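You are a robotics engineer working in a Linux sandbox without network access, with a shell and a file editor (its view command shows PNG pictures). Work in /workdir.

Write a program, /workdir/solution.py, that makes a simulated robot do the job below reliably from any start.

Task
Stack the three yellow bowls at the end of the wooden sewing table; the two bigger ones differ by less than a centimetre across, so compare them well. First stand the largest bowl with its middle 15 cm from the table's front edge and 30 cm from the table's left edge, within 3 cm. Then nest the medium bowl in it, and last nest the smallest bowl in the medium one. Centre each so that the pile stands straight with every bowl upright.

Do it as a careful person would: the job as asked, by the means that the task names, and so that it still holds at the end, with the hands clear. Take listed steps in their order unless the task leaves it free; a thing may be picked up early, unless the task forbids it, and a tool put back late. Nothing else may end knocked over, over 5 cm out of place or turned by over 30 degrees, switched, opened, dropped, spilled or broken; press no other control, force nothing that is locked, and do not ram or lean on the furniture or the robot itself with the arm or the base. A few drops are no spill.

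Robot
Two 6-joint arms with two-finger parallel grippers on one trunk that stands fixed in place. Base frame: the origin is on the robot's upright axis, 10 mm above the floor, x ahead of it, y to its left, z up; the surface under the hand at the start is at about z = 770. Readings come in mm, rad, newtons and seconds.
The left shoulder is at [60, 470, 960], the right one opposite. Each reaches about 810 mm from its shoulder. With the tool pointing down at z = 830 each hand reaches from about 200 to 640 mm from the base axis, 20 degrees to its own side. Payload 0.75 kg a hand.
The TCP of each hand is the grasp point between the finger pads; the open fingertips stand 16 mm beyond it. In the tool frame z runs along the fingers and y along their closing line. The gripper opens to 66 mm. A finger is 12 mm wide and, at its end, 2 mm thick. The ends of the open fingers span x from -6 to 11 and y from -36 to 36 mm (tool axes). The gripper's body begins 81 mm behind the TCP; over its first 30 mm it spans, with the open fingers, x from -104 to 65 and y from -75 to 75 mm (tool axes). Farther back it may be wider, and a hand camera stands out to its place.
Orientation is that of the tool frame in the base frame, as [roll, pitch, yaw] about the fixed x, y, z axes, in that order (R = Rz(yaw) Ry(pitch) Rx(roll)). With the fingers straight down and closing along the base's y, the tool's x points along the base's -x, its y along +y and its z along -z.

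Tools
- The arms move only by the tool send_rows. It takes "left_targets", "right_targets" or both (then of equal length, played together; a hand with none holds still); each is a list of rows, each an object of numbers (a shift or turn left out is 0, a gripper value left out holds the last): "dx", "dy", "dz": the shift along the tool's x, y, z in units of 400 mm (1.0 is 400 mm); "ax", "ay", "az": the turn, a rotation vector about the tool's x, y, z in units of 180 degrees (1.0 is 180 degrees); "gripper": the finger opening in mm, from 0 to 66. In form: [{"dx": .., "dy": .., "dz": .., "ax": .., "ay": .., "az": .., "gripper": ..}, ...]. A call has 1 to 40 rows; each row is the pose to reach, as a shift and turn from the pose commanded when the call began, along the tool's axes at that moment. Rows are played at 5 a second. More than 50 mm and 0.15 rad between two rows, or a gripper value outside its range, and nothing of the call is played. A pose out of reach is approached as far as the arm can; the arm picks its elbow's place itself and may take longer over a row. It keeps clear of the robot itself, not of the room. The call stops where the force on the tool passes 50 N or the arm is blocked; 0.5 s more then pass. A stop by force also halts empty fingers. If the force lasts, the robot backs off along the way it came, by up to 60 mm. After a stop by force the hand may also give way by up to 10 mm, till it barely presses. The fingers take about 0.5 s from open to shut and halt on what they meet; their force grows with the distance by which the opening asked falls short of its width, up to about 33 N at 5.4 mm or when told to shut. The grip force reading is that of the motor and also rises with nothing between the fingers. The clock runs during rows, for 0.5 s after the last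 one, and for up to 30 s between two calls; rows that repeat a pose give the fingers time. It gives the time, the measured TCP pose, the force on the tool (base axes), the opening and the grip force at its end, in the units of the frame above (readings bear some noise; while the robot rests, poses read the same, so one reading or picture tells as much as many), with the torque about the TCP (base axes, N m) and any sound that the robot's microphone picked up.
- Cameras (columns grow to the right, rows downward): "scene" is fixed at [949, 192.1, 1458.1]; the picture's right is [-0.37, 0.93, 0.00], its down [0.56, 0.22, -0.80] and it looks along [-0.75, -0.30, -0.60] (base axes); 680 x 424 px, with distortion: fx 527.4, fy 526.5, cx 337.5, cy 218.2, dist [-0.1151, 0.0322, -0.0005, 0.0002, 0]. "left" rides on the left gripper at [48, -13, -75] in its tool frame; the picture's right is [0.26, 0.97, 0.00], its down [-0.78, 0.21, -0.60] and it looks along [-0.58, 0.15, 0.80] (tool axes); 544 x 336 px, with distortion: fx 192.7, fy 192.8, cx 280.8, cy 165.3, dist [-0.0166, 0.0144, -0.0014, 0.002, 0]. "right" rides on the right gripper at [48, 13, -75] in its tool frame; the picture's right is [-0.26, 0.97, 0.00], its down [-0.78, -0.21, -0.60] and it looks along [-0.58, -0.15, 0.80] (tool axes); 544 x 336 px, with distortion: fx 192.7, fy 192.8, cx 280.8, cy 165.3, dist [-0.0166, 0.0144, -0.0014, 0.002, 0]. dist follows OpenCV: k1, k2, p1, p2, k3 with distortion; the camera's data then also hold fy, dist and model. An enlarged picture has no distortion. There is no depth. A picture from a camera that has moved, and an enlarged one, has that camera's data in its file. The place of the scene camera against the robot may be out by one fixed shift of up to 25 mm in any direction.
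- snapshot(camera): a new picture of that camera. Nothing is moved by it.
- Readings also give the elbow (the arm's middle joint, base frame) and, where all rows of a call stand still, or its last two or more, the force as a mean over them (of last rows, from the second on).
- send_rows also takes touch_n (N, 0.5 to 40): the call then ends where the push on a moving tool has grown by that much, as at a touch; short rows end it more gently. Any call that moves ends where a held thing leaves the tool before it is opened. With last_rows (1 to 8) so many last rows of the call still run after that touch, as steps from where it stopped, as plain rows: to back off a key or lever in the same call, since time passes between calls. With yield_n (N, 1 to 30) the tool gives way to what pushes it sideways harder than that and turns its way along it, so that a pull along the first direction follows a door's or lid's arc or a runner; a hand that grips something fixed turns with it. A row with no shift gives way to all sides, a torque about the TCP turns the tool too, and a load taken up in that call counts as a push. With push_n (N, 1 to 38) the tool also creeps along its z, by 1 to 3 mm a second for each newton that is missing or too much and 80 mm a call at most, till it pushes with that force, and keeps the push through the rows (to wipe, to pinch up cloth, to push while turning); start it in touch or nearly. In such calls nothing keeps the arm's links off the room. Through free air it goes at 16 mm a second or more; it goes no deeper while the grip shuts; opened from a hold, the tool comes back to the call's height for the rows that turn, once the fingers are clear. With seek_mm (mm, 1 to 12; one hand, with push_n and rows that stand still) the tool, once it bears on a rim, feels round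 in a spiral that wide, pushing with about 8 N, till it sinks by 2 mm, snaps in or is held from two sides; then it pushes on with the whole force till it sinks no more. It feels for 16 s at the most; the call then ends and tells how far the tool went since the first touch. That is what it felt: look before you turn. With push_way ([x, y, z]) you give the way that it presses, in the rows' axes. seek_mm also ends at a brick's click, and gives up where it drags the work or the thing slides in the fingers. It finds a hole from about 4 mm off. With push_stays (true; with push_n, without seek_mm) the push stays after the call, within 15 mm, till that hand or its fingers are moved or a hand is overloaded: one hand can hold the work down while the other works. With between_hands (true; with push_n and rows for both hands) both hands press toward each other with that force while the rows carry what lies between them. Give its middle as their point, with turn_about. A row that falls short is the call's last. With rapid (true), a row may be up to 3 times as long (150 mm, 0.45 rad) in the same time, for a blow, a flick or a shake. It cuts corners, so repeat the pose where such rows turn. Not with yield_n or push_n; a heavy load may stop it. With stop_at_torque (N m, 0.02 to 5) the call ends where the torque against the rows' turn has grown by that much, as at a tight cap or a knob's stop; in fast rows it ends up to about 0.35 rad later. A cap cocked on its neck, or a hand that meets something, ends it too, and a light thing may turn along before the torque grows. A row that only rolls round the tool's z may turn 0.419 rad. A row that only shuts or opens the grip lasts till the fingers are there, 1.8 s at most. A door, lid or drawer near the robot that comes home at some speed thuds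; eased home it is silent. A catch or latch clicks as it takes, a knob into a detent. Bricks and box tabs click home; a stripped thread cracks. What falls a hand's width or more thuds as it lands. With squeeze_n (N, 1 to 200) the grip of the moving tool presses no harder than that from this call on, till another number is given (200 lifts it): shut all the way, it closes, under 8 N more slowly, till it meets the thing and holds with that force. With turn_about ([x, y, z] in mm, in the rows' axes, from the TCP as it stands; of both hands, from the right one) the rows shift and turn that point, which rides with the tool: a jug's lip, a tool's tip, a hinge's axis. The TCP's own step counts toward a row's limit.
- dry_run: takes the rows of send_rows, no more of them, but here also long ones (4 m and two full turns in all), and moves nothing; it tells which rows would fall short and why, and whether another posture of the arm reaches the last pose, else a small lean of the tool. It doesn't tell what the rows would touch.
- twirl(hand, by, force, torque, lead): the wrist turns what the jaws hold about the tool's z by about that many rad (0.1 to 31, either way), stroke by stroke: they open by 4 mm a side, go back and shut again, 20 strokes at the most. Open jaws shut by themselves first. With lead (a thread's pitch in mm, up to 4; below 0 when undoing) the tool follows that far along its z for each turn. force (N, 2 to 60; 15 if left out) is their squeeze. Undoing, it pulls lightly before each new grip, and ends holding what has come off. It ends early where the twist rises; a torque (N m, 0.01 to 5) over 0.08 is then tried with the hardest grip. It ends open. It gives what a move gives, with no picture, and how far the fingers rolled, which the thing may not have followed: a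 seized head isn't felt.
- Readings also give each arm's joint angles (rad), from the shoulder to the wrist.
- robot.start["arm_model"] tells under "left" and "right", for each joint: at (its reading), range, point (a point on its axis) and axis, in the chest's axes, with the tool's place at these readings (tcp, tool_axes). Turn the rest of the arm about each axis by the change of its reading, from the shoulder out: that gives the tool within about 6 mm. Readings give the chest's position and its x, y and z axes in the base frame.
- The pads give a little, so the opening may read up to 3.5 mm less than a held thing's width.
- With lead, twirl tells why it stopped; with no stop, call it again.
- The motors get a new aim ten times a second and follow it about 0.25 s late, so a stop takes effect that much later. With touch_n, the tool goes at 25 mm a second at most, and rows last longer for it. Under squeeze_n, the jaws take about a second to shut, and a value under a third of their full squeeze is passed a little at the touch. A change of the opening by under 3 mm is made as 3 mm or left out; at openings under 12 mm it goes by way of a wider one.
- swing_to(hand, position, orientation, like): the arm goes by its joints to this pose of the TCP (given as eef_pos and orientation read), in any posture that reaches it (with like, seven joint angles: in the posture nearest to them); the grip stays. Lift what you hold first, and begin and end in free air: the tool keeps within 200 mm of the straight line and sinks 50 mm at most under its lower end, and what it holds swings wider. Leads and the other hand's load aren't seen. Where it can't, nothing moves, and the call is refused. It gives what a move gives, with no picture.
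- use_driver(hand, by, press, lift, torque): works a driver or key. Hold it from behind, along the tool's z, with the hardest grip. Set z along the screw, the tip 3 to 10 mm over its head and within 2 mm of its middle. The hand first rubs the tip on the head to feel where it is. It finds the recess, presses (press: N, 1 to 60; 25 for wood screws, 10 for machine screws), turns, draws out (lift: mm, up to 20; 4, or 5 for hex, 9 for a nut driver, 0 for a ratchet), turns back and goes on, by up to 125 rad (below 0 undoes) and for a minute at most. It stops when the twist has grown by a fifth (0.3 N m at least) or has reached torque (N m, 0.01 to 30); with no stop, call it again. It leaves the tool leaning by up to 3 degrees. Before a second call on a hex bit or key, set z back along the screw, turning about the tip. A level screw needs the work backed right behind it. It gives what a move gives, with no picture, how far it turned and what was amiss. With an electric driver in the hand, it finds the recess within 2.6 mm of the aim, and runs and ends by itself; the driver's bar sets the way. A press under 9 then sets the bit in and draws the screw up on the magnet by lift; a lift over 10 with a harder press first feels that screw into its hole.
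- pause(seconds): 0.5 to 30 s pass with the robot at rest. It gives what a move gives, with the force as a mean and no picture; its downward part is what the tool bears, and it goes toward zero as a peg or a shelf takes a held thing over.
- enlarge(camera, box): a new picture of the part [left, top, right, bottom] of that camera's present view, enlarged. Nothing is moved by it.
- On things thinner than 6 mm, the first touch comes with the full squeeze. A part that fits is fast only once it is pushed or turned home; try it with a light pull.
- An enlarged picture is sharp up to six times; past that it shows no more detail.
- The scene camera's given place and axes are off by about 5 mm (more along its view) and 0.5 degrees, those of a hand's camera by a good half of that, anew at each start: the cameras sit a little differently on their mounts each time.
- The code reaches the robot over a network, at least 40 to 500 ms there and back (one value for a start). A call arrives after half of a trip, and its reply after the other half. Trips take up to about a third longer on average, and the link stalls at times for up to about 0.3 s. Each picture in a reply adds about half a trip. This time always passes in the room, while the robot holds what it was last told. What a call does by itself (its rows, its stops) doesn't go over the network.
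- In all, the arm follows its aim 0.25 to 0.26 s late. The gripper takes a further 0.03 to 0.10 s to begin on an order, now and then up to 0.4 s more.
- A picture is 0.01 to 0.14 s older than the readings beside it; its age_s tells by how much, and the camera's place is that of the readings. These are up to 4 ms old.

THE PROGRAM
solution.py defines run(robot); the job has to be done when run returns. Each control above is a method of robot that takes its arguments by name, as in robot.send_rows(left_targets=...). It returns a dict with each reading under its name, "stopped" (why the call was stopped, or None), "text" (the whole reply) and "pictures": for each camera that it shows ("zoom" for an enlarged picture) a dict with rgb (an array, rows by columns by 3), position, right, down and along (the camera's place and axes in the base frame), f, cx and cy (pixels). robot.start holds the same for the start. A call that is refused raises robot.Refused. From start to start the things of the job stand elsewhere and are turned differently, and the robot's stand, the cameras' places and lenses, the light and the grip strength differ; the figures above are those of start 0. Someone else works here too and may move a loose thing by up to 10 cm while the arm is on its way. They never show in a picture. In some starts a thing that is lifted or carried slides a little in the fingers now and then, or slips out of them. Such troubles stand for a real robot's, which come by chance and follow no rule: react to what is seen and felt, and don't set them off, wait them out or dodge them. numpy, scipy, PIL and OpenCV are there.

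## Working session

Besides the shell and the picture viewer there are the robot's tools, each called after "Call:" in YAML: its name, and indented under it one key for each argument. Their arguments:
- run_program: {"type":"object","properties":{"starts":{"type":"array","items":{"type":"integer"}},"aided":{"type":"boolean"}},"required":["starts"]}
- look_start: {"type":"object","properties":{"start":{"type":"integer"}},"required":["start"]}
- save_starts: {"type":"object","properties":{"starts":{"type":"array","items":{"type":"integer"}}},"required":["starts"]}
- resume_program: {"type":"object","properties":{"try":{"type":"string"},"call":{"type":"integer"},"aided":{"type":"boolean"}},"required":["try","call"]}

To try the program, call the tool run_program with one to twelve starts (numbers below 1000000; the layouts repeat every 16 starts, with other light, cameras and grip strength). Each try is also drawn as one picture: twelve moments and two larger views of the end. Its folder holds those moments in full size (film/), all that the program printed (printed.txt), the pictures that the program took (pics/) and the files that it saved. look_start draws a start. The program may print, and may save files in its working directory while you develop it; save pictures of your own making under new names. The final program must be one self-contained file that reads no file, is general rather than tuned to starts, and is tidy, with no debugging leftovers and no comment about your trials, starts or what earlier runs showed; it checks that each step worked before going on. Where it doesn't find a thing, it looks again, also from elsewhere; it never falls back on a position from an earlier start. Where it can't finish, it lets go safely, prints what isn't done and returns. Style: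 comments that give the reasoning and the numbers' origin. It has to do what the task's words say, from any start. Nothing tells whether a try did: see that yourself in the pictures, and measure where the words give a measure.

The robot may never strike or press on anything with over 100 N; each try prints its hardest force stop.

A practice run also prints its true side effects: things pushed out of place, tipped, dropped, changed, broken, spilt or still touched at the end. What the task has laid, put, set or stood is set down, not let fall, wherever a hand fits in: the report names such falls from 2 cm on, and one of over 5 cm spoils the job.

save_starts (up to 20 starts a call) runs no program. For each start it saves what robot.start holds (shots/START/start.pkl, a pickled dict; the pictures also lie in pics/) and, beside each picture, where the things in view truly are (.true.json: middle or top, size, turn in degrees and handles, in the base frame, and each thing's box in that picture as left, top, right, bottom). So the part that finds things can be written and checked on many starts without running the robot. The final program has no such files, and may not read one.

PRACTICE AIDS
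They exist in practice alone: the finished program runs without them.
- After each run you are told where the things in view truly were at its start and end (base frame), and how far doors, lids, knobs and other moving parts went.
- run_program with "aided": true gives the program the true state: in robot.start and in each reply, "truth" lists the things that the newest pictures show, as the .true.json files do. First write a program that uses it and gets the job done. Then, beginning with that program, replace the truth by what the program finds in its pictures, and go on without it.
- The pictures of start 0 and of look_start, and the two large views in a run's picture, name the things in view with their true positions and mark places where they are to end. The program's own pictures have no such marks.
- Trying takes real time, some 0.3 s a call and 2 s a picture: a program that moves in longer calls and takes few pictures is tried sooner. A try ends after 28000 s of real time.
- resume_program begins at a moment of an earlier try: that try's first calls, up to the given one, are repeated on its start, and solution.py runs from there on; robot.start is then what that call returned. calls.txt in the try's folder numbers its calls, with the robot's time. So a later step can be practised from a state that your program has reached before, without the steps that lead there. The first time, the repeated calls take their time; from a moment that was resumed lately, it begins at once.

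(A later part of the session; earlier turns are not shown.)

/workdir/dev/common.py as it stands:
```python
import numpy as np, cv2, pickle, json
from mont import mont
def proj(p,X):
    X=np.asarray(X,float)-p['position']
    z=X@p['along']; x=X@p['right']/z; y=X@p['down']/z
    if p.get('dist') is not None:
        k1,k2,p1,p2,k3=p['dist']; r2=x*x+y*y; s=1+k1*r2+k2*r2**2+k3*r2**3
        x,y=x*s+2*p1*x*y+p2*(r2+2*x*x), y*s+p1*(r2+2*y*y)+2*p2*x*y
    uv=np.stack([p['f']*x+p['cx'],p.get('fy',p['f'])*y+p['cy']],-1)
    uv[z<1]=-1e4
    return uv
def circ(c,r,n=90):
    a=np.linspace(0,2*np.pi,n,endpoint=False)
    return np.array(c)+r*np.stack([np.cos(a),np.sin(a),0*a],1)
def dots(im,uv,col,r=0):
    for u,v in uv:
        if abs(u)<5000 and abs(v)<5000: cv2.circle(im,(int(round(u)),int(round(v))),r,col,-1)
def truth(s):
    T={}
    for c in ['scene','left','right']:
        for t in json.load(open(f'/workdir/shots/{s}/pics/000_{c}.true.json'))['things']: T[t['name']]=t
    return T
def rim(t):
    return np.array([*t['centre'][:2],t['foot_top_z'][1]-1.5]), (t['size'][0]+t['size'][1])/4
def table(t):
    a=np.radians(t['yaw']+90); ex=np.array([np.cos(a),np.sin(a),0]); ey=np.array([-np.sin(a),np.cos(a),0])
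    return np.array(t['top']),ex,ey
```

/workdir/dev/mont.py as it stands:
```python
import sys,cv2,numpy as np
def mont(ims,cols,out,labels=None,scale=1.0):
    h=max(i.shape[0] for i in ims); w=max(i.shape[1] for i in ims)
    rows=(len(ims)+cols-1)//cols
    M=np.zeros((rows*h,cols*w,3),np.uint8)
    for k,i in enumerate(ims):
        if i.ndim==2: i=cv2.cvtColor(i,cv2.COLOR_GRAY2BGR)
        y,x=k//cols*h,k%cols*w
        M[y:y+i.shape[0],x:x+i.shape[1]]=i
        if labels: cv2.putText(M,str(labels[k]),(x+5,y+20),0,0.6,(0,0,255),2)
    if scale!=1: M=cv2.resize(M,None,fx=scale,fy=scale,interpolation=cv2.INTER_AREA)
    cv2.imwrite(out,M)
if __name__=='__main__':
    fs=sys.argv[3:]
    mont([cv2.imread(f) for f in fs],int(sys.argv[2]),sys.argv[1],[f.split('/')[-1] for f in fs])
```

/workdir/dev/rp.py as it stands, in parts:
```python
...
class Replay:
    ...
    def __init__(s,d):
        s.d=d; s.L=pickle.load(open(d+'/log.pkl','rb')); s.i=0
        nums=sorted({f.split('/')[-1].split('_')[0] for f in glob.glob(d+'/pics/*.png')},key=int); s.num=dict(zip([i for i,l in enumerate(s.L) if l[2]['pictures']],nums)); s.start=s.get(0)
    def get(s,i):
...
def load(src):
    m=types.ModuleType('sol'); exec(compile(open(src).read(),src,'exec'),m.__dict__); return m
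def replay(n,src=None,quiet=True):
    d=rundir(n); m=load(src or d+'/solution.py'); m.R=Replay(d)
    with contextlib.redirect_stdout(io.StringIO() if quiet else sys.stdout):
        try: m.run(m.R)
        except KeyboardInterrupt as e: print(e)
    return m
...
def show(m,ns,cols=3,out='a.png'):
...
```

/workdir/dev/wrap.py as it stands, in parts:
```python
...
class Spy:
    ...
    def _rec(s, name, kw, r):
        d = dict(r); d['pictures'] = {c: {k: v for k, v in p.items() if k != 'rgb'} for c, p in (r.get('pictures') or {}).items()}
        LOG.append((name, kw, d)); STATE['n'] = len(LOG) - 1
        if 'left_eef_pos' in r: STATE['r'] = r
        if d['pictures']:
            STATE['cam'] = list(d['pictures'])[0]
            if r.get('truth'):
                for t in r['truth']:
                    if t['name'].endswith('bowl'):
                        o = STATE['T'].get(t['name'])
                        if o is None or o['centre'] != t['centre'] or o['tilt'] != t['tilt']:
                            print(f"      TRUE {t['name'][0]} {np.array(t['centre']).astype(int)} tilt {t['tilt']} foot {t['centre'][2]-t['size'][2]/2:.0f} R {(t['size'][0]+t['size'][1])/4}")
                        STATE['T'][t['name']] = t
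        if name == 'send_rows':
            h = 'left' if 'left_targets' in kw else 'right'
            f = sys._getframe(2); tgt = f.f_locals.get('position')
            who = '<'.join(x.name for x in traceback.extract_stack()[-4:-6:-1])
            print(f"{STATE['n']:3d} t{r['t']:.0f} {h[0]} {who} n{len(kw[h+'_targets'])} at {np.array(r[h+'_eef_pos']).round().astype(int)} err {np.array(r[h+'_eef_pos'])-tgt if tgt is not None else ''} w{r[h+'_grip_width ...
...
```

View /workdir/dev/a.png

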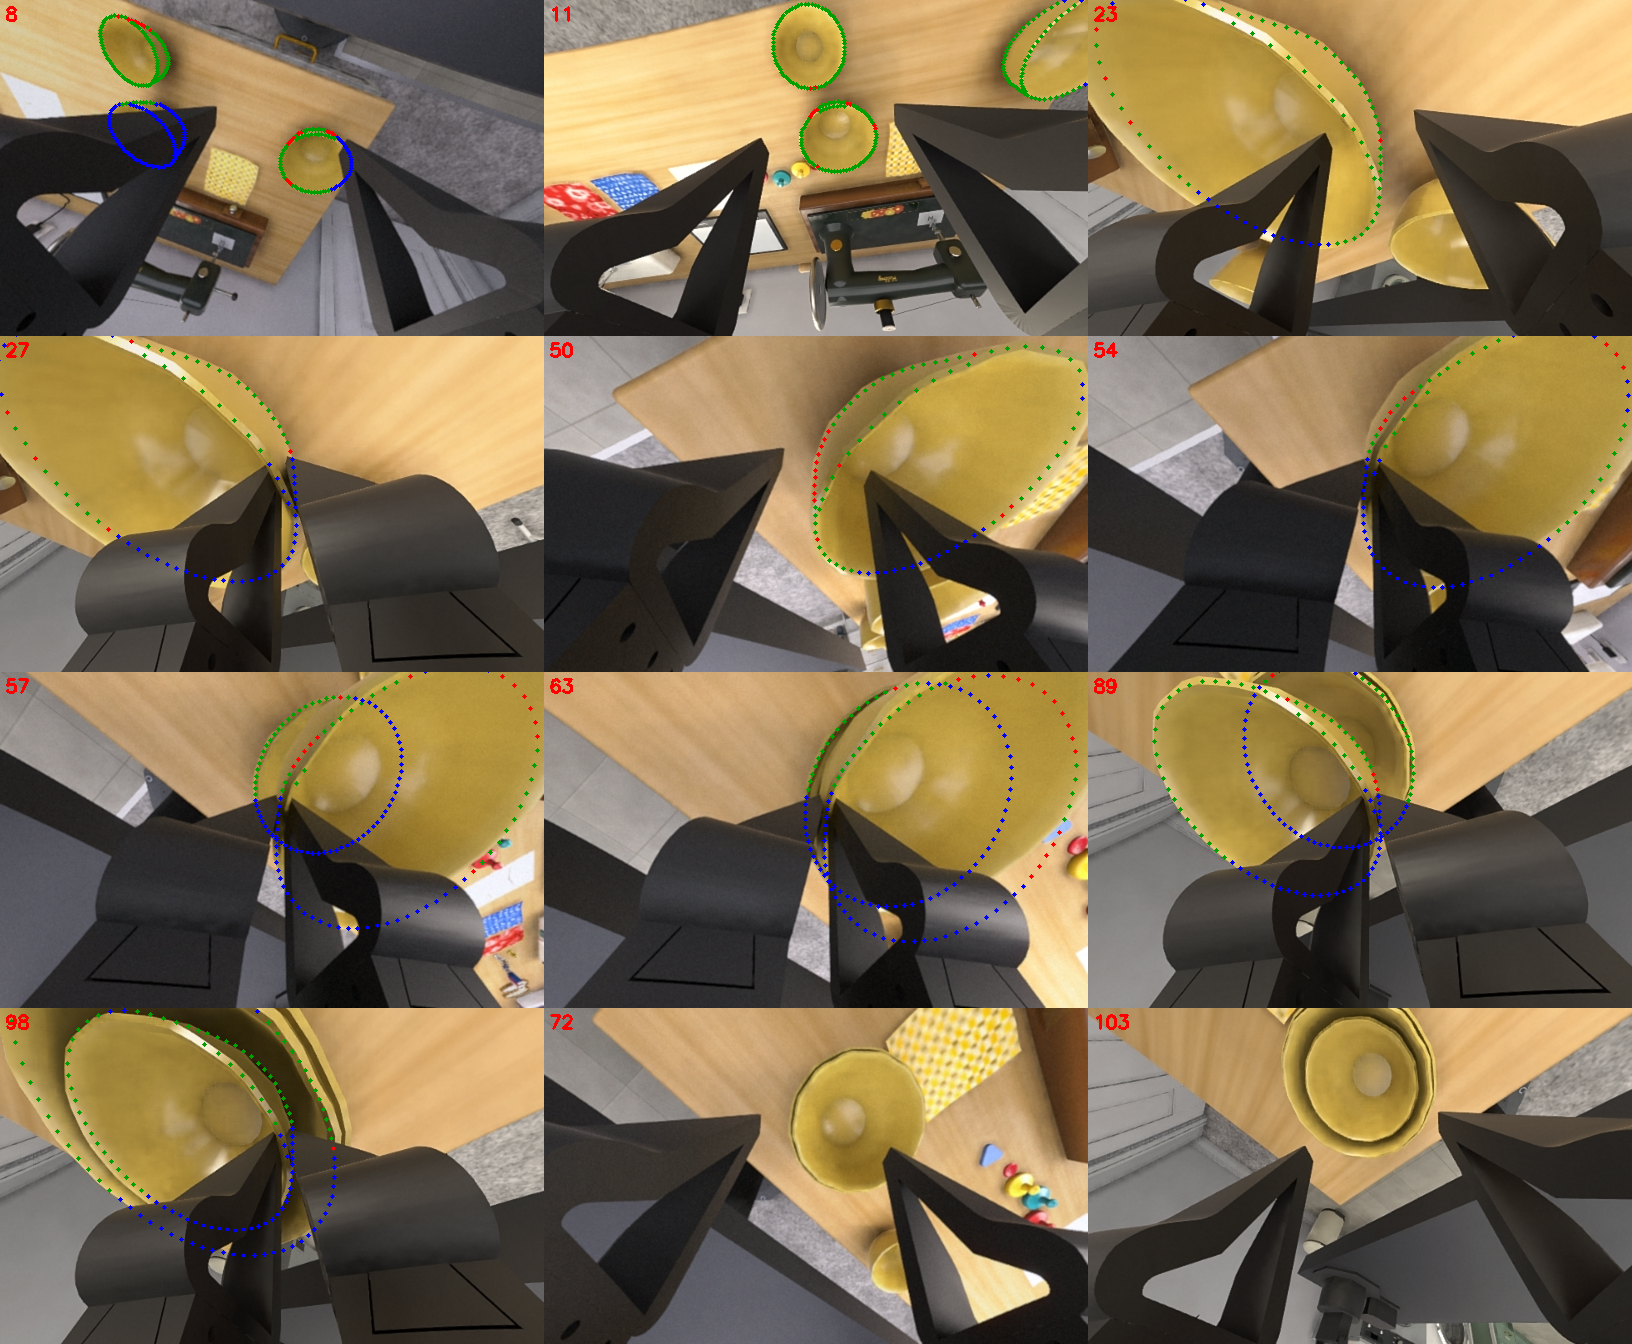

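```bash
cd /workdir/dev && cat > ds.py <<'EOF'
from rp import *
import sys
out=[]
for r in sys.argv[1:]:
    m=replay(r)
    for f in m.FITS:
        n=f['n']; v=f['view']
        k=max(i for i in range(n+1) if 'left_eef_pos' in m.R.L[i][2]); rd=m.R.L[k][2]
        cam=list(m.R.L[n][2]['pictures'])[0]
        B=lambda b:(b.centre,b.radius,b.axis)
        out.append(dict(run=r,n=n,who=f['who'],cam=cam,rgb=v.rgb,pos=f['pos'],axes=f['axes'],focal=v.focal,middle=v.middle,dist=v.distortion,wood=v.wood,guess=B(f['guess']),fit=B(f['fit']),T=f['T'],rd={k:v for k,v in rd.items() if k.startswith(cam)},raw=m.R.L[n][2]['pictures'][cam]))
pickle.dump(out,open('ds.pkl','wb')); print(len(out))
EOF
python3 ds.py 10:0 10:1 10:2 10:3 10:4 10:5
python3 - <<'EOF'
import pickle,numpy as np
np.set_printoptions(precision=1,suppress=True,linewidth=200)
D=pickle.load(open('/workdir/dev/ds.pkl','rb'))
print(D[10]['T']['large bowl'])
last=None
for d in D:
    if d['who'] in('sight','inspect_load'):
        t=min(d['T'].values(),key=lambda t:abs((t['size'][0]+t['size'][1])/4-d['fit'][1]+0.7))
        if d['who']=='sight': last=(t,d); first=True
        else:
            h=d['cam']; t0,d0=last
            from scipy.spatial.transform import Rotation as Rot
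            def loc(t,d): 
                R=Rot.from_euler('xyz',d['rd'][h+'_orientation']).as_matrix(); return R.T@(np.array(t['centre'])-d['rd'][h+'_eef_pos'])
            if first: print('\n',d['run'],t['name'][0],'dyaw',t['yaw']-t0['yaw'],end=' ')
            first=False
            print((loc(t,d)-loc(t0,d0)).round().astype(int),t['tilt'],end=' |')
EOF
```

```text
447
{'name': 'large bowl', 'centre': [476.0, -225.0, 816.0], 'size': [153.0, 149.0, 91.0], 'yaw': 89.0, 'tilt': 0, 'foot_top_z': [770.0, 861.0]}

 10:0 l dyaw 1.0 [ 1  3 -3] 1 |[-2  2 -4] 1 |[-3  2 -4] 1 |[-2  2 -4] 1 |
 10:0 m dyaw 11.0 [11  1 -2] 3 |[10  1 -2] 5 |[10  0  0] 9 |[11  0 -1] 17 |[11  3 -6] 14 |
 10:0 s dyaw -10.0 [ 8  2 -1] 3 |[ 2  2 -1] 3 |[ 2  1 -1] 4 |[ 3  2 -2] 3 |[ 2  2 -1] 2 |
 10:1 l dyaw -6.0 [ 6  0 17] 2 |[ 8  1 20] 4 |[ 8 -5 10] 10 |[  8 -15 -12] 21 |
 10:1 m dyaw 2.0 [ 1 -1 -1] 0 |[-1 -1 -2] 4 |[-1 -1 -2] 5 |[ 0 -1 -2] 4 |[ 1 -1 -2] 5 |
 10:1 s dyaw -7.0 [ 2  6 23] 5 |
 10:1 s dyaw -6.0 [ 4 -2  0] 1 |[ 2 -1  2] 3 |[ 3 -2  3] 2 |[ 2 -1  2] 1 |[ 5 -1  1] 2 |
 10:2 l dyaw -4.0 [ 2 -2  0] 0 |[7 0 0] 9 |[ 7 -1  0] 6 |[ 5  0 -1] 2 |
 10:2 m dyaw 1.0 [ 2 -1 -1] 0 |[2 1 0] 2 |[1 1 0] 2 |[1 0 0] 2 |[1 1 0] 1 |
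 10:2 s dyaw -6.0 [4 0 4] 2 |[ 9 -1  6] 0 |[10 -1  6] 2 |[9 0 5] 2 |[8 0 6] 2 |
 10:3 l dyaw -4.0 [ 7  5 24] 0 |[10  6 33] 6 |[ 8 12 36] 5 |[ 8 13 37] 3 |
 10:3 m dyaw 0.0 [-1  3  3] 0 |[0 3 4] 2 |[0 4 4] 1 |[-1  4  3] 2 |[-1  3  4] 1 |
 10:3 s dyaw -3.0 [3 3 1] 1 |[ 2  0 10] 0 |[2 1 8] 3 |[2 1 9] 3 |[2 1 9] 2 |
 10:4 l dyaw 13.0 [-23  -9   4] 7 |[-20  -8  14] 9 |[-24  -9  15] 5 |[-24 -10  12] 9 |
 10:4 m dyaw 7.0 [9 0 0] 1 |[4 0 3] 5 |[ 5 -1  3] 4 |[ 6 -2  3] 5 |[ 8 -1  2] 3 |
 10:4 s dyaw -1.0 [-2  4  1] 1 |[1 4 1] 2 |[0 4 1] 2 |[-1  4  1] 2 |[0 4 1] 3 |
 10:5 l dyaw -5.0 [ 2 -1 -3] 2 |[ 3 -3 -3] 3 |[ 2 -3 -3] 1 |[ 2 -3 -3] 2 |
 10:5 m dyaw -4.0 [-4  3  0] 1 |[-5  2  0] 3 |[-5  2  0] 2 |[-5  2  0] 2 |[-5  4 -2] 4 |
 10:5 s dyaw -2.0 [1 0 3] 1 |[ 2 -1  3] 1 |[ 1 -1  2] 0 |[ 1 -2  2] 1 |[ 0 -2  2] 2 |
```

```bash
cd /workdir/runs && c(){ awk -v a=$2 -v b=$3 '$1==a{p=1} $1==b{exit} p' $1/log.txt | cut -c1-150 | tr -s ' ' | sed 's/inspect_load/load/'; }; echo 1; c 010_start1 21 39; echo 3; c 010_start3 32 52; echo 4; c 010_start4 19 40
```

```text
1
 21 t37 r pick<stack n6 at [ 458 -198 902] err [ 0.6 -1.3 0.7] w43.9 F[-5 -4 4] 
 22 fit sight [ 506. -134.8 874.8] R73.4 tilt [0.1 1.1] d [-2.1 2. 2.9] m0.94 s0.84 l err [1.9 2.4 0.3]
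 23 t39 r pick<stack n5 at [ 461 -186 865] err [-0.6 1. -1.2] w43.9 F[-12 -9 2] 
 24 fit sight [ 504.3 -132.1 872.6] R73.4 tilt [1.8 0.9] d [-1.7 2.2 -3.5] m0.94 s0.79 l err [-1. 5.2 -1.9]
 25 t41 r settle<pick n2 at [ 461 -184 866] err [1.1 1.2 0.5] w43.9 F[-14 -11 0] 
 26 t43 r grip<pick n5 at [ 460 -183 865] err [-0.9 0.7 -0.3] w3.4 F[-14 -10 0] 
 27 t44 r pick<stack n4 at [ 459 -184 886] err [-1. -0.3 -4.4] w3.4 F[ 2 1 -6] 
 TRUE l [ 508 -138 834] tilt 2 foot 790 R 72.0
 28 fit load [ 507. -135.7 889.2] R73.4 tilt [ 5. -0.3] d [ 3.6 -3.3 -3.2] m0.94 s0.42 l err [-4.7 2.5 12.9]
 29 t48 r stand<stack n12 at [363 -11 886] err [ 2.8 -1.4 1.3] w3.4 F[-12 -20 0] 
 TRUE l [413 39 835] tilt 4 foot 792 R 72.0
 30 fit load [405.8 43.2 890.7] R73.4 tilt [-1.7 1.3] d [ 0.9 0.7 -2.1] m0.95 s0.45 l err [-5.9 3.3 13.2]
 31 t50 r settle<lower n3 at [361 -7 881] err [1.8 3.1 7.4] w3.4 F[ 7 14 14] 
 32 t51 r settle<lower n2 at [360 -10 878] err [0.7 0.5 5.1] w4.0 F[ 7 11 16] 
 33 t52 r settle<lower n2 at [359 -10 877] err [ 0.2 -0. 4. ] w4.3 F[ 3 3 14] 
 TRUE l [410 44 838] tilt 10 foot 794 R 72.0
 34 fit load [402.7 42.5 891.4] R73.4 tilt [-4.1 -5.9] d [ 0.3 -1.3 8.4] m1.00 s0.33 l err [-4.2 2.9 11.2]
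 35 t56 r stand<stack n8 at [360 -9 866] err [1.4 0.8 1.2] w7.9 F[-10 -18 9] 
 TRUE l [410 47 842] tilt 21 foot 798 R 72.0
 36 fit load [402.6 45.7 874.6] R73.4 tilt [-0.4 -1.5] d [-1.2 1.2 2.5] m0.78 s0.34 l err [-7.1 -0.2 -9.9]
 37 t59 r release<stand n5 at [360 -9 867] err [0.4 0.1 0.4] w13.0 F[-2 -3 0] 
 38 t61 r release<stand n8 at [354 -15 895] err [ -3.2 -3.6 -21.8] w13.0 F[ 0 0 -10] 
 TRUE l [402 36 832] tilt 0 foot 788 R 72.0
 40 t63 r stack<run n4 at [354 -13 967] err [0.2 2. 1.8] w65.5 F[ 0 -2 -8] 
 42 t68 r park<overlook n16 at [ 321 -443 1041] err [ 1. -2.8 0.9] w65.5 F[13 2 3] 
 46 fit stack [384.5 236.9 862.6] R70.1 tilt [0. 0.] d [-0.7 0.8 1.8] m1.00 s1.00 m err [ 1.5 -6.1 -8. ]
 46 fit stack [ 337.4 -169.1 845.5] R55.6 tilt [0. 0.] d [0.4 1.6 2. ] m0.96 s1.00 s err [-1.6 -7.1 -7.5]
 46 fit stack [402.9 28.2 867.2] R74.0 tilt [0. 0.] d [-0.9 0.9 2. ] m1.00 s1.00 l err [ 0.9 -7.8 -7.7]
 48 t73 l pick<stack n8 at [314 300 973] err [ 3.4 1.6 -2. ] w43.9 F[1 0 6] 
 49 fit sight [385.6 248. 862.7] R70.0 tilt [ 0.4 -1.9] d [ 1.1 11.1 0.1] m1.00 s0.89 m err [ 2.3 6.4 -7.9]
 50 t76 l pick<stack n6 at [326 294 901] err [-1.2 -0.5 0.7] w43.9 F[-1 -1 5] 
 51 fit sight [383.5 243.7 867.9] R70.0 tilt [ 0.3 -0.8] d [-2.9 -0.7 2.9] m0.99 s0.83 m err [ 0.3 1.3 -2.6]
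 52 t78 l pick<stack n5 at [333 286 864] err [ 0.7 -0.5 -0.8] w43.9 F[-1 2 5] 
 53 fit sight [383.3 243.2 868.3] R70.0 tilt [-0.6 -0.5] d [-0.4 -0. -0.6] m0.96 s0.82 m err [ 0.7 0.6 -2.3]
 54 t80 l grip<pick n5 at [332 286 864] err [-0.5 0.1 -0.5] w3.4 F[-5 4 3] 
 55 t82 l pick<stack n4 at [333 286 888] err [ 0.8 0.1 -1. ] w3.4 F[ 2 0 -13] 
 TRUE m [383 245 854] tilt 0 foot 812 R 68.25
 56 fit load [384. 244.6 889.8] R70.0 tilt [-1.1 -3.5] d [-0. 1.3 -2.6] m0.90 s0.57 m err [ 1.7 2. -4.6]
 57 t85 l nest<stack n7 at [331 287 970] err [-1.8 1.1 1.6] w3.4 F[ 3 -1 -12] 
 58 t88 l nest<stack n12 at [363 86 965] err [ 2.5 0.6 -1.9] w3.4 F[-11 16 -7] 
 TRUE m [401 33 933] tilt 4 foot 891 R 68.25
 59 fit load [404.5 35.3 967.2] R70.0 tilt [ 0.6 -1.1] d [ 0. -0. -0.5] m0.84 s0.60 m err [ 3. 3.1 -6.3]
 59 fit nest [405.8 36.4 870.6] R73.4 tilt [0. 0.] d [ 4.1 1.8 -2.3] m1.00 s0.31 l err [ 3.8 0.4 -3.9]
 60 t90 l settle<lower n4 at [362 87 939] err [-2. -0.7 -0.7] w3.4 F[ 0 -2 4] 
 61 t91 l settle<lower n2 at [362 88 938] err [-1.5 0.3 -1.3] w3.4 F[-7 9 -4] 
 62 t93 l settle<lower n2 at [364 87 940] err [ 0.3 -0.6 -0.1] w3.4 F[-6 7 -5] 
 TRUE m [403 33 910] tilt 5 foot 868 R 68.25
 63 fit load [406.5 35.9 944. ] R70.0 tilt [-0.1 0.4] d [ 0.3 -0.1 0.3] m0.96 s0.59 m err [ 3.6 2.6 -6.5]
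 63 fit nest [403.4 33.1 872.6] R73.4 tilt [0. 0.] d [-2.3 -3.3 2. ] m0.96 s0.32 l err [ 1.4 -2.9 -2. ]
 64 t95 l settle<lower n5 at [364 86 908] err [2.1 1.5 0.9] w3.4 F[ 0 -1 4] 
 65 t96 l settle<lower n2 at [361 85 906] err [-0.3 0.2 -0.4] w3.4 F[ 1 -1 2] 
 TRUE m [400 31 876] tilt 4 foot 834 R 68.25
 66 fit load [402.9 34.2 909.7] R70.0 tilt [-0.2 -0.3] d [-0.3 0.8 -0.3] m0.98 s0.60 m err [ 3.1 3.4 -6.8]
 66 fit nest [403.5 36.7 870.3] R73.4 tilt [0. 0.] d [ 0.1 3.5 -2.3] m0.90 s0.28 l err [ 1.5 0.7 -4.2]
 67 t98 l settle<lower n4 at [362 84 883] err [ 0.6 -2.4 2.9] w3.4 F[ 2 -2 10] 
 68 t100 l settle<lower n2 at [363 86 882] err [ 0.8 -1.2 1.8] w3.2 F[ 5 -6 11] 
 69 t101 l settle<lower n2 at [363 86 881] err [ 0.8 -0.8 1.4] w3.2 F[ 5 -6 10] 
 TRUE l [401 35 833] tilt 2 foot 790 R 72.0
 TRUE m [402 33 851] tilt 5 foot 809 R 68.25
 70 fit load [404.5 35.8 885.1] R70.0 tilt [-0.9 0.3] d [ 0.2 -0. -0. ] m0.96 s0.54 m err [ 3.1 2.7 -6.5]
 70 fit nest [401.8 36.8 870.3] R73.4 tilt [0. 0.] d [-1.8 0.2 -0. ] m1.00 s0.24 l err [ 0.8 1.8 -5.3]
 71 t103 l release<nest n5 at [364 83 883] err [-1.2 0.3 0.4] w13.1 F[-9 11 1] 
 72 t105 l release<nest n8 at [360 89 928] err [-0.4 -1. -4.6] w13.3 F[ 0 -2 -8] 
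 TRUE l [402 37 832] tilt 0 foot 788 R 72.0
 TRUE m [402 37 839] tilt 0 foot 797 R 68.25
 74 t108 l stack<run n4 at [361 89 996] err [ 0.3 0.3 -1.4] w65.9 F[ 0 -2 -8] 
 76 t111 l park<overlook n13 at [ 316 443 1042] err [-3.7 3.1 2.2] w65.9 F[10 -4 2] 
 79 fit stack [ 337.4 -169.1 845.6] R55.6 tilt [0. 0.] d [0.4 1.8 2.1] m0.97 s1.00 s err [-1.6 -7.1 -7.5]
 79 fit stack [402.7 29. 866.9] R73.7 tilt [0. 0.] d [-1. -0.7 1.7] m1.00 s1.00 l err [ 0.7 -8. -7.9]
 81 t116 r pick<stack n9 at [ 285 -233 957] err [ 1. -0.8 -0.7] w43.6 F[-6 -8 0] 
 82 fit sight [ 343.4 -156.1 852.9] R55.6 tilt [-0.7 -1.4] d [ 6. 12.9 7.3] m0.97 s0.86 s err [ 4.8 6.7 -0.2]
 83 t119 r pick<stack n7 at [ 303 -209 885] err [ 1.1 -2. -0.6] w43.6 F[3 0 7] 
 84 fit sight [ 338.9 -156.4 853.8] R55.6 tilt [0.3 0.5] d [-3.2 2.4 3.6] m1.00 s0.82 s err [-0.3 5.3 0.8]
 85 t121 r pick<stack n5 at [ 304 -198 850] err [-0.9 -0.5 -0.5] w43.6 F[-7 -9 4] 
 86 fit sight [ 338.2 -155.7 855.3] R55.6 tilt [-0.1 0.6] d [-0.8 0.4 0.8] m0.97 s0.82 s err [-0.7 6. 2.2]
 87 t124 r grip<pick n5 at [ 304 -197 850] err [-0.1 0.8 0. ] w3.4 F[-8 -7 2] 
 88 t125 r pick<stack n4 at [ 305 -195 875] err [1.5 1.7 0.1] w3.2 F[ 0 0 -12] 
 TRUE s [ 342 -160 823] tilt 5 foot 790 R 55.0
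 89 fit load [ 342.7 -155.5 864.5] R55.6 tilt [8.1 4.2] d [ 3.1 -1.5 -16.5] m0.98 s0.60 s err [-3.8 2.1 9.9]
 90 t128 r nest<stack n8 at [ 306 -195 931] err [ 0.7 0.3 -41.8] w0.0 F[0 2 0] stopped in row 5 (right hand): the held thing left the tool; the co
setback: the right arm fell short (stopped in row 5 (right hand): the held thing left the tool; the commanded pose is now the measured one)
 91 t129 r park<overlook n3 at [ 305 -197 950] err [ -0.9 -2.3 -10.2] w0.0 F[ 0 1 -10] 
 92 t132 r park<overlook n10 at [ 320 -439 1038] err [ 0.3 0.7 -1.5] w65.9 F[-11 1 -9] 
 TRUE s [ 338 -163 821] tilt 0 foot 788 R 55.0
 95 fit stack [ 336.7 -170.6 845.5] R55.6 tilt [0. 0.] d [0.7 1.4 1.6] m0.99 s1.00 s err [-1.3 -7.6 -7.5]
 95 fit stack [402.6 29. 866.9] R73.7 tilt [0. 0.] d [-0.9 -0.7 1.8] m1.00 s1.00 l err [ 0.6 -8. -7.9]
 97 t137 r pick<stack n9 at [ 283 -237 958] err [-0.3 -3.2 -0.5] w43.7 F[-6 -8 0] 
 98 fit sight [ 342.2 -158.6 850.5] R55.6 tilt [-0.7 -0.9] d [ 5.5 12. 4.9] m0.96 s0.85 s err [ 4.6 4.9 -2.6]
 99 t140 r pick<stack n7 at [ 301 -209 882] err [ 0.7 -0.3 -1.3] w43.7 F[2 0 7] 
 100 fit sight [ 337.9 -157.8 852.9] R55.6 tilt [0.6 0.9] d [-3. 2.4 4.3] m1.00 s0.83 s err [-0.4 4.7 -0.1]
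101 t142 r pick<stack n5 at [ 304 -198 851] err [-0.3 0.4 0.4] w43.7 F[ -6 -10 4] 
 102 fit sight [ 337.7 -156.9 855.5] R55.6 tilt [0.1 0.3] d [-0.5 0.4 1.4] m0.97 s0.82 s err [-0.4 5.9 2.4]
103 t145 r grip<pick n5 at [ 304 -198 850] err [ 0.1 0.1 -0.5] w4.3 F[-5 -8 3] 
104 t146 r pick<stack n4 at [ 302 -200 873] err [-1.8 -1.8 -2.4] w4.3 F[ 1 0 -15] 
 TRUE s [ 341 -166 844] tilt 1 foot 812 R 55.0
 105 fit load [ 339.9 -161.3 877.7] R55.6 tilt [-1.5 1.3] d [ 3.9 -2.5 -0.3] m1.00 s0.58 s err [-0.3 4. 1.6]
106 t149 r nest<stack n7 at [ 303 -199 957] err [ 0.8 0.8 -0.9] w4.3 F[ 2 1 -14] 
107 t152 r nest<stack n12 at [369 0 955] err [-1.3 -0.7 -2.4] w4.3 F[-14 -22 -9] 
 TRUE s [401 39 924] tilt 3 foot 892 R 55.0
 108 fit load [402.2 41.1 961.6] R55.6 tilt [ 0.8 -1.9] d [-0.1 -1. 1.7] m0.96 s0.58 s err [0.7 3.1 5.5]
 108 fit nest [402.6 44. 877.3] R73.4 tilt [0. 0.] d [-1.1 1.3 0.4] m0.95 s0.29 l err [0.6 7. 2.8]
109 t154 r settle<lower n4 at [369 3 936] err [-0.4 0.2 1.3] w4.3 F[ 0 -2 3] 
 TRUE s [402 41 903] tilt 2 foot 870 R 55.0
 110 fit load [402. 43.9 941.6] R55.6 tilt [0.9 0.1] d [-0.1 -0.4 0.3] m1.00 s0.58 s err [-0.6 2.9 6.5]
 110 fit nest [402.1 44.6 877.9] R73.4 tilt [0. 0.] d [-0.5 0.6 0.6] m1.00 s0.29 l err [0.1 7.6 3.4]
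111 t157 r settle<lower n5 at [370 4 900] err [ 1.5 -0. 0.2] w4.3 F[2 2 4] 
112 t158 r settle<lower n2 at [369 4 899] err [ 0. 0.3 -0.7] w4.3 F[ 7 10 -2] 
 TRUE s [402 41 867] tilt 1 foot 834 R 55.0
 113 fit load [402.3 43.9 905.7] R55.6 tilt [0.6 0.3] d [ 0.3 -1. 0.5] m0.94 s0.58 s err [-0.1 2.7 6.6]
 113 fit nest [403.4 49. 881.1] R73.4 tilt [0. 0.] d [1.4 4.5 3.2] m1.00 s0.26 l err [ 1.4 12. 6.6]
114 t160 r settle<lower n4 at [370 9 876] err [ 0.4 -0.1 4. ] w4.3 F[1 0 6] 
115 t161 r settle<lower n2 at [372 11 876] err [1.9 2.1 3.2] w4.3 F[ 9 12 11] 
116 t162 r settle<lower n2 at [372 11 875] err [1.4 1.8 2.8] w4.1 F[ 4 4 10] 
 TRUE l [402 41 833] tilt 1 foot 790 R 72.0
 TRUE m [402 40 839] tilt 1 foot 797 R 68.25
 TRUE s [407 47 845] tilt 2 foot 812 R 55.0
 117 fit load [405.7 49.8 882. ] R55.6 tilt [-2. 1.] d [ 0.8 -0.8 -0.8] m1.00 s0.58 s err [-0.2 2.2 4.9]
 117 fit nest [400.2 48.3 885.5] R73.4 tilt [0. 0.] d [-3.2 -0.7 4.4] m0.93 s0.40 l err [-1.8 7.3 10. ]
118 t165 r release<nest n5 at [372 12 876] err [-1.1 -1.5 -0.6] w13.1 F[-11 -20 2] 
119 t167 r release<nest n8 at [367 7 916] err [-2. -0.1 -9.3] w13.1 F[ 1 2 -8] 
 TRUE l [399 39 832] tilt 0 foot 788 R 72.0
 TRUE m [399 40 839] tilt 1 foot 797 R 68.25
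 TRUE s [400 40 835] tilt 1 foot 802 R 55.0
121 t169 r stack<run n4 at [366 7 986] err [-1. -0.7 0.2] w65.9 F[ 1 0 -9] 
123 t174 r park<overlook n17 at [ 320 -440 1042] err [-0.1 0.5 2.2] w65.9 F[12 3 1] 
3
 32 fit sight [ 473.1 -110.3 862.3] R73.2 tilt [-0.3 0.5] d [-2. 1.1 3.6] m0.96 s0.83 l err [ 2.3 -11.6 1.9]
 33 t44 r pick<stack n5 at [ 402 -112 850] err [-1.4 -1.5 -2.3] w43.9 F[-11 -11 2] 
 34 fit sight [ 472.4 -109.2 862. ] R73.2 tilt [-0.1 0.6] d [-0.6 0.9 0.1] m0.98 s0.73 l err [ 1.5 -10.6 1.5]
 35 t46 r settle<pick n2 at [ 407 -110 853] err [ 3.4 -0.4 1. ] w43.9 F[ -7 -10 -1] 
 36 t47 r settle<pick n2 at [ 405 -108 852] err [1.5 1.3 0.3] w43.9 F[ 9 10 0] 
 37 t49 r grip<pick n5 at [ 404 -108 852] err [-0.9 0.5 -0.3] w3.4 F[6 7 0] 
 38 t50 r pick<stack n4 at [ 403 -108 873] err [-0.9 0. -3.8] w3.1 F[ -3 -2 -10] 
 TRUE l [ 472 -103 818] tilt 0 foot 774 R 72.0
 39 fit load [ 470.4 -114.9 871.4] R73.2 tilt [ 4.3 -4. ] d [ -1.1 -5.6 -11.1] m0.90 s0.48 l err [-4.8 -8.9 11.2]
 40 t54 r stand<stack n13 at [387 2 881] err [ 0.9 -2.3 -0.1] w3.9 F[-13 -21 -4] 
 TRUE l [430 62 822] tilt 6 foot 778 R 72.0
 41 fit load [433. 53.7 870.4] R73.2 tilt [5.1 5.6] d [ 1. 1.3 -13.8] m0.86 s0.49 l err [ -0.8 -12.5 6.3]
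 42 t56 r settle<lower n5 at [384 1 869] err [-0.9 -1.3 -3.9] w3.6 F[13 20 -4] 
 43 t57 r settle<lower n2 at [384 2 870] err [-0.7 0.1 -2.2] w3.9 F[13 20 -5] 
 44 t58 r settle<lower n2 at [384 4 874] err [-0.2 1.4 2. ] w4.2 F[ 6 9 -8] 
 TRUE l [429 67 821] tilt 5 foot 778 R 72.0
 45 fit load [431.7 58. 864.4] R73.2 tilt [-0. 4.4] d [ 0.9 1.7 -9.9] m0.98 s0.50 l err [ 2.7 -12.2 1.1]
 46 t60 r stand<stack n5 at [383 0 869] err [-1.2 0.5 2.7] w4.2 F[12 19 -4] 
 TRUE l [427 67 820] tilt 3 foot 776 R 72.0
 47 fit load [429.6 55.4 862.7] R73.2 tilt [-0.1 -0.7] d [-0.3 0.2 -0.7] m0.95 s0.50 l err [ 2.6 -11. 0.3]
 48 t63 r release<stand n5 at [383 0 869] err [0. 0. 0.1] w13.3 F[-1 -1 -1] 
 49 t65 r release<stand n8 at [376 -10 920] err [1.3 0.7 2.8] w13.3 F[ 8 12 -5] 
 TRUE l [427 67 818] tilt 0 foot 774 R 72.0
 51 t67 r stack<run n4 at [377 -11 991] err [ 1.1 -1.1 0.9] w65.8 F[-1 -2 -9] 
 53 t71 r park<overlook n16 at [ 319 -441 1034] err [-0.8 -0.6 1.1] w65.8 F[ 7 2 -1] 
 57 fit stack [397. 244.8 855.6] R69.8 tilt [0. 0.] d [-1. 0.6 1.6] m0.96 s1.00 m err [ 3. -10.2 -0.9]
 57 fit stack [429.7 54.4 859.1] R72.8 tilt [0. 0.] d [0.1 1. 1. ] m0.94 s1.00 l err [ 2.7 -12.6 -1.1]
 57 fit stack [ 372.4 -207.9 838.4] R55.3 tilt [0. 0.] d [1.4 4. 2.4] m0.98 s1.00 s err [ 4.4 -13.9 -0.4]
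 59 t74 l pick<stack n7 at [314 293 967] err [ 0.8 0.4 -1.4] w43.9 F[ 2 -1 8] 
 60 fit sight [397.7 256.1 853.3] R69.8 tilt [1.7 0.4] d [ 0.6 11.3 -2.3] m0.90 s0.89 m err [ 2.5 0.8 -3.1]
 61 t77 l pick<stack n7 at [333 296 890] err [-1.5 0.7 -0.3] w43.9 F[-1 0 6] 
 62 fit sight [400. 259.4 860.2] R69.8 tilt [0.7 0.7] d [-1. 2.6 4.6] m0.97 s0.82 m err [5.5 3.9 3.8]
 63 t78 l pick<stack n5 at [342 293 857] err [ 0.4 -0.7 0.4] w43.9 F[ 0 -2 6] 
 64 fit sight [399.1 260.5 861.3] R69.8 tilt [ 0.1 -0.4] d [-1.3 0.7 0.7] m0.97 s0.83 m err [5. 5.8 4.9]
 65 t81 l grip<pick n5 at [343 293 856] err [ 0.3 0.3 -1. ] w3.4 F[-4 4 2] 
 66 t83 l pick<stack n4 at [344 292 884] err [ 0.7 -1.2 2.8] w0.0 F[ 1 -1 0] stopped in row 4 (left hand): the held thing left the tool; the command
setback: the left arm fell short (stopped in row 4 (left hand): the held thing left the tool; the commanded pose is now the measured one)
 67 t85 l park<overlook n6 at [341 294 944] err [-2.5 1.8 -8.7] w0.0 F[ 0 0 -10] 
 68 t87 l park<overlook n7 at [ 320 438 1034] err [-0.4 -2.5 0.5] w66.0 F[ 2 -2 -8] 
 TRUE m [406 258 816] tilt 0 foot 774 R 68.25
 72 fit stack [409.1 247.5 855.1] R69.4 tilt [0. 0.] d [-0.4 0.3 1. ] m0.96 s1.00 m err [ 3.1 -10.5 -1.1]
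 72 fit stack [429.7 54.4 859.1] R72.8 tilt [0. 0.] d [0. 1.1 1.1] m0.98 s1.00 l err [ 2.7 -12.6 -1.1]
 72 fit stack [ 372.4 -207.8 838.5] R55.3 tilt [0. 0.] d [1.1 3.6 2.3] m0.98 s1.00 s err [ 4.4 -13.8 -0.4]
 74 t90 l pick<stack n7 at [327 300 964] err [ 1.1 3.8 -3.4] w43.9 F[ 2 -1 7] 
 75 fit sight [414.1 261. 858.5] R69.8 tilt [0.5 0.4] d [ 4.9 13.5 3.4] m0.94 s0.88 m err [7.7 2.7 2.1]
 76 t92 l pick<stack n6 at [348 298 895] err [-0.7 -2.1 1.3] w43.9 F[ 1 -2 6] 
 77 fit sight [412.8 262.9 860.9] R69.8 tilt [-0.1 -0. ] d [-2.2 1. 1.9] m0.94 s0.84 m err [6.9 4.9 4.5]
 78 t94 l pick<stack n5 at [355 296 855] err [ 0.5 -0.1 -1.6] w43.9 F[ 2 -2 7] 
 79 fit sight [410.9 262.8 860.8] R69.8 tilt [-0.1 -1.1] d [-1.8 -0. 0.1] m0.91 s0.82 m err [5. 5.6 4.4]
 80 t96 l settle<pick n2 at [353 298 859] err [0.3 1.3 1.3] w43.9 F[ 5 -1 -9] 
 81 t98 l grip<pick n5 at [353 298 859] err [-0.3 -0.2 0.1] w3.4 F[ 4 -2 -2] 
 82 t99 l pick<stack n4 at [352 298 882] err [-1.2 0.2 -2.4] w3.4 F[ 0 0 -15] 
 TRUE m [405 258 839] tilt 0 foot 797 R 68.25
 83 fit load [409.4 261.6 883.5] R69.8 tilt [-0.7 -2.5] d [-0.3 -1.4 0.3] m0.90 s0.56 m err [4.9 5.4 4.2]
 84 t102 l nest<stack n7 at [352 297 961] err [ 0.3 -0.6 1.4] w3.4 F[ 0 0 -13] 
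 85 t104 l nest<stack n10 at [388 121 955] err [ 1.4 -0.1 -4.3] w3.4 F[-13 13 -6] 
 TRUE m [428 66 913] tilt 2 foot 871 R 68.25
 86 fit load [432.8 70.8 960. ] R69.8 tilt [1.4 2.9] d [-0.5 0.8 1.8] m0.74 s0.56 m err [3.8 2.7 6.7]
 86 fit nest [435. 68.6 863.8] R73.2 tilt [0. 0.] d [ 3.5 -1.1 -0.9] m1.00 s0.40 l err [8. 1.6 3.4]
 87 t106 l settle<lower n4 at [390 121 934] err [-1.1 1.5 0.6] w3.4 F[ 4 -3 5] 
 88 t107 l settle<lower n2 at [390 120 932] err [-0.5 0.6 -1.5] w3.4 F[-7 8 -1] 
 89 t108 l settle<lower n2 at [392 120 932] err [ 0.8 0.5 -0.9] w3.4 F[-4 4 -9] 
 TRUE m [433 66 889] tilt 1 foot 847 R 68.25
 90 fit load [436.8 70.4 936.4] R69.8 tilt [0.3 1.1] d [0.8 1.2 0.5] m0.89 s0.56 m err [3.6 3.6 7. ]
 90 fit nest [434.4 68. 864.3] R73.2 tilt [0. 0.] d [-0.7 -0.6 0.5] m1.00 s0.38 l err [7.4 1. 3.9]
 91 t110 l settle<lower n5 at [390 118 902] err [ 0.3 -0.2 2.9] w3.4 F[ 2 -1 3] 
 92 t111 l settle<lower n2 at [389 118 898] err [ 0.1 0.6 -1.2] w3.4 F[-5 7 0] 
 TRUE m [430 65 854] tilt 2 foot 812 R 68.25
 93 fit load [433.8 68. 900.6] R69.8 tilt [-1.4 -2.2] d [-0.4 -0.5 -0.3] m0.94 s0.56 m err [4.8 4.6 6.2]
 93 fit nest [435.1 66.9 866.7] R73.2 tilt [0. 0.] d [ 0.7 -1.1 2.3] m1.00 s0.32 l err [ 8.1 -0.1 6.2]
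 94 t113 l settle<lower n4 at [390 114 877] err [-0.4 -2.9 1. ] w3.4 F[ 3 -2 4] 
 95 t114 l settle<lower n2 at [390 118 874] err [-0.2 0.7 -1.8] w3.4 F[ 11 -13 -4] 
 96 t115 l settle<lower n2 at [391 118 874] err [ 0.4 0.9 -1.5] w3.4 F[ 0 2 -11] 
 TRUE l [429 63 818] tilt 0 foot 774 R 72.0
 TRUE m [430 63 831] tilt 1 foot 789 R 68.25
 97 fit load [438.1 66.4 878.5] R69.8 tilt [2.1 1.4] d [ 2.6 -1.4 0.4] m0.89 s0.55 m err [6.6 2.4 7.2]
 97 fit nest [434.2 67.9 866.1] R73.2 tilt [0. 0.] d [-0.9 1. -0.6] m1.00 s0.28 l err [5.2 4.9 5.7]
 98 t117 l release<nest n5 at [394 114 880] err [ 1. -0.7 4.4] w13.5 F[-12 12 -2] 
 99 t119 l release<nest n8 at [391 117 930] err [ 0.4 -1. 0.2] w13.5 F[ -1 1 -10] 
 TRUE l [432 61 818] tilt 0 foot 774 R 72.0
 TRUE m [432 61 825] tilt 1 foot 783 R 68.25
101 t121 l stack<run n4 at [391 116 999] err [ 0.3 -1.2 -0.2] w65.8 F[ 0 1 -8] 
103 t125 l park<overlook n13 at [ 319 439 1038] err [-1.3 -0.6 5.3] w65.8 F[12 -2 3] 
 106 fit stack [435.2 48.4 859.5] R73.2 tilt [0. 0.] d [-0.2 0.6 0.6] m0.99 s1.00 l err [ 3.2 -12.6 -0.9]
 106 fit stack [ 372.4 -207.8 838.5] R55.3 tilt [0. 0.] d [1.1 3.6 2.3] m0.98 s1.00 s err [ 4.4 -13.8 -0.4]
108 t128 r pick<stack n8 at [ 309 -263 942] err [-0.8 -2.5 -8.7] w43.9 F[-3 -3 3] 
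 109 fit sight [ 369.5 -198.5 836.2] R55.3 tilt [ 1.8 -0.9] d [-2.9 9.3 -2.3] m0.99 s0.86 s err [ 0.5 -4. -2.7]
110 t130 r pick<stack n7 at [ 327 -240 873] err [2.2 0.6 0.6] w43.9 F[3 1 7] 
 111 fit sight [ 370.9 -202.5 839.3] R55.3 tilt [0.5 0.3] d [-2. -2.3 2.1] m0.99 s0.85 s err [ 2.6 -8.7 0.4]
112 t132 r pick<stack n5 at [ 330 -236 836] err [-0.8 0.9 -0.1] w43.9 F[2 0 6] 
 113 fit sight [ 370.8 -202.7 839.7] R55.3 tilt [-0. 0.7] d [-0.3 -0.4 -0.1] m0.99 s0.83 s err [ 2.8 -9. 0.8]
114 t134 r grip<pick n5 at [ 330 -235 836] err [-0.2 0.2 -0.1] w3.4 F[-3 -4 6] 
115 t136 r pick<stack n4 at [ 328 -236 858] err [-1.5 -0.7 -2.4] w3.4 F[ -1 -1 -14] 
 TRUE s [ 366 -199 828] tilt 1 foot 796 R 55.0
 116 fit load [ 370.7 -207. 860.4] R55.3 tilt [1.4 0.3] d [ 1.3 -3.6 -1.9] m0.96 s0.59 s err [ 3.9 -8.2 0.5]
117 t138 r nest<stack n7 at [ 328 -237 945] err [ 0.4 -0.7 0.5] w3.4 F[ 0 0 -13] 
118 t142 r nest<stack n15 at [402 14 938] err [ 2.6 -0.6 -5.1] w3.4 F[-19 -27 -9] 
 TRUE s [432 64 900] tilt 0 foot 868 R 55.0
 119 fit load [436. 52. 938.4] R55.3 tilt [ 3.1 -1. ] d [-0.7 -0.5 -2.1] m0.92 s0.58 s err [ 2.3 -11.4 6.6]
 119 fit nest [436.1 55.4 861.5] R73.2 tilt [0. 0.] d [2.4 1.9 0.7] m0.96 s0.32 l err [ 4.1 -5.6 1. ]
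120 t143 r settle<lower n3 at [403 17 924] err [ 0. -0.6 1.4] w3.4 F[7 8 0] 
 TRUE s [433 66 888] tilt 3 foot 856 R 55.0
 121 fit load [435.7 54.7 925.4] R55.3 tilt [-0.1 -0. ] d [-0.2 -0.4 -0.2] m0.98 s0.59 s err [ 2.7 -11.3 5.5]
 121 fit nest [436.2 55.4 862.6] R73.2 tilt [0. 0.] d [0.2 0. 1.1] m0.95 s0.29 l err [ 4.2 -5.6 2.1]
122 t145 r settle<lower n5 at [403 18 888] err [ 0.3 0.4 -0.8] w3.4 F[4 5 4] 
 TRUE s [434 67 852] tilt 3 foot 820 R 55.0
 123 fit load [436.5 55.8 888.6] R55.3 tilt [-0.6 1.8] d [ 0.3 -0.3 -1. ] m0.98 s0.59 s err [ 2.9 -12.3 4.7]
 123 fit nest [437.6 56.1 864.1] R73.2 tilt [0. 0.] d [1.4 0.7 1.5] m0.94 s0.25 l err [ 5.6 -4.9 3.7]
124 t147 r settle<lower n4 at [404 20 862] err [-0.5 1.4 0.6] w3.4 F[7 9 4] 
125 t148 r settle<lower n2 at [403 19 861] err [-0.8 0.6 0.3] w3.4 F[-5 -6 1] 
 TRUE l [432 63 818] tilt 0 foot 774 R 72.0
 TRUE m [431 63 825] tilt 1 foot 783 R 68.25
 TRUE s [434 69 826] tilt 2 foot 794 R 55.0
 126 fit load [437.6 56.6 861.4] R55.3 tilt [0.1 0.1] d [ 0.7 0. -0.7] m1.00 s0.60 s err [ 3.6 -12.5 3.6]
 126 fit nest [434.4 55.9 867.8] R73.2 tilt [0. 0.] d [-3.2 -0.2 3.7] m0.93 s0.42 l err [ 2.4 -7.1 7.3]
127 t150 r release<nest n5 at [406 23 864] err [1. 0.8 1.3] w13.5 F[-17 -25 -2] 
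128 t152 r release<nest n8 at [403 17 909] err [ 1.2 -0.8 -3.9] w13.5 F[ -1 -3 -10] 
 TRUE l [432 64 818] tilt 0 foot 774 R 72.0
 TRUE m [432 64 825] tilt 1 foot 783 R 68.25
 TRUE s [433 67 821] tilt 1 foot 788 R 55.0
130 t154 r stack<run n4 at [403 16 981] err [-0.1 -0.8 1.4] w65.8 F[-15 -23 -9] 
132 t158 r park<overlook n17 at [ 321 -440 1037] err [0.6 0.5 3.8] w65.8 F[11 4 3] 
4
 19 fit sight [ 491.7 -195.6 871.3] R72.4 tilt [ 0.5 -1.9] d [ 1.8 14.3 4.2] m0.99 s0.83 l err [-1.7 6.8 -3.7]
 20 t33 r pick<stack n6 at [ 426 -237 900] err [0.5 0.9 0.8] w44.0 F[1 2 6] 
 TRUE l [ 512 -248 833] tilt 0 foot 790 R 71.5
 21 fit sight [ 513.6 -234. 865.7] R72.4 tilt [-3.5 6.6] d [ 21.1 -35.1 -4.2] m0.82 s0.50 l err [ 4.2 9.1 -8.9]
 22 t36 r pick<stack n8 at [ 454 -262 850] err [ 1.4 2.2 -1.2] w44.0 F[1 1 6] 
 23 fit sight [ 510.4 -239.6 867.2] R72.4 tilt [-1.2 -0.9] d [-1. -9.9 6.3] m0.68 s0.54 l err [-0.7 9.1 -7.7]
 24 t38 r settle<pick n3 at [ 451 -274 856] err [-0.2 0.1 0.4] w44.0 F[13 8 -3] 
 25 t40 r grip<pick n5 at [ 451 -274 856] err [-0.2 -0.6 0.3] w3.3 F[9 6 0] 
 26 t41 r pick<stack n4 at [ 451 -275 878] err [-0.1 -1.1 -3.1] w3.3 F[ 1 -1 -12] 
 TRUE l [ 507 -237 858] tilt 7 foot 814 R 71.5
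 27 fit load [ 507. -239.3 894.8] R72.4 tilt [-4.3 -2.1] d [-3.3 1.4 6.2] m1.00 s0.46 l err [ 3.2 -0.7 -5. ]
 28 t45 r stand<stack n13 at [397 -54 881] err [ 3.7 -3.2 -0. ] w3.3 F[-12 -18 -3] 
 TRUE l [437 -2 844] tilt 9 foot 800 R 71.5
 29 fit load [436.1 1.6 884.7] R72.4 tilt [5.1 2.8] d [-1.2 0.3 -4.9] m0.96 s0.54 l err [-4.6 1.5 -1.1]
 30 t47 r settle<lower n4 at [393 -50 869] err [-1.9 0.8 -0.8] w3.3 F[12 17 -3] 
 31 t48 r settle<lower n2 at [394 -51 869] err [-1.3 -0. -0.7] w3.3 F[ 6 10 -5] 
 TRUE l [433 6 836] tilt 5 foot 792 R 71.5
 32 fit load [430. 4.5 877.4] R72.4 tilt [ 2.7 -2.2] d [-1.2 -0.3 -0.8] m0.98 s0.52 l err [-5. 0.1 -0.5]
 33 t51 r stand<stack n5 at [398 -50 866] err [1.6 1.1 9.3] w3.3 F[ -9 -14 5] 
 TRUE l [440 7 838] tilt 9 foot 794 R 71.5
 34 fit load [433.2 4.7 878.8] R72.4 tilt [-1.9 -3.1] d [-1.3 -0.7 2.7] m0.98 s0.51 l err [-5.4 0. -1.1]
 35 t53 r release<stand n5 at [398 -50 861] err [-0.3 -0.9 -5.8] w13.3 F[-1 -4 2] 
 36 t55 r release<stand n8 at [394 -53 909] err [ 1.8 0.6 -0.8] w13.3 F[ 0 0 -9] 
 TRUE l [441 5 833] tilt 0 foot 790 R 71.5
 38 t57 r stack<run n4 at [392 -51 979] err [-1.7 2.6 0. ] w65.9 F[ 0 -1 -8] 
```

```bash
cd /workdir/dev && cat > sh2.py <<'EOF'
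from rp import *
ims=[]
for a in sys.argv[1:]:
    r,ns=a.split('='); m=replay(r)
    for n in ns.split(','):
        show(m,[int(n)],1,'b.png'); ims.append(cv2.imread('b.png'))
mont(ims,3,'a.png')
EOF
python3 sh2.py 10:1=24,28,89 10:3=39,41,45 10:4=27,29 10:0=29
```

```text
(no output)
```

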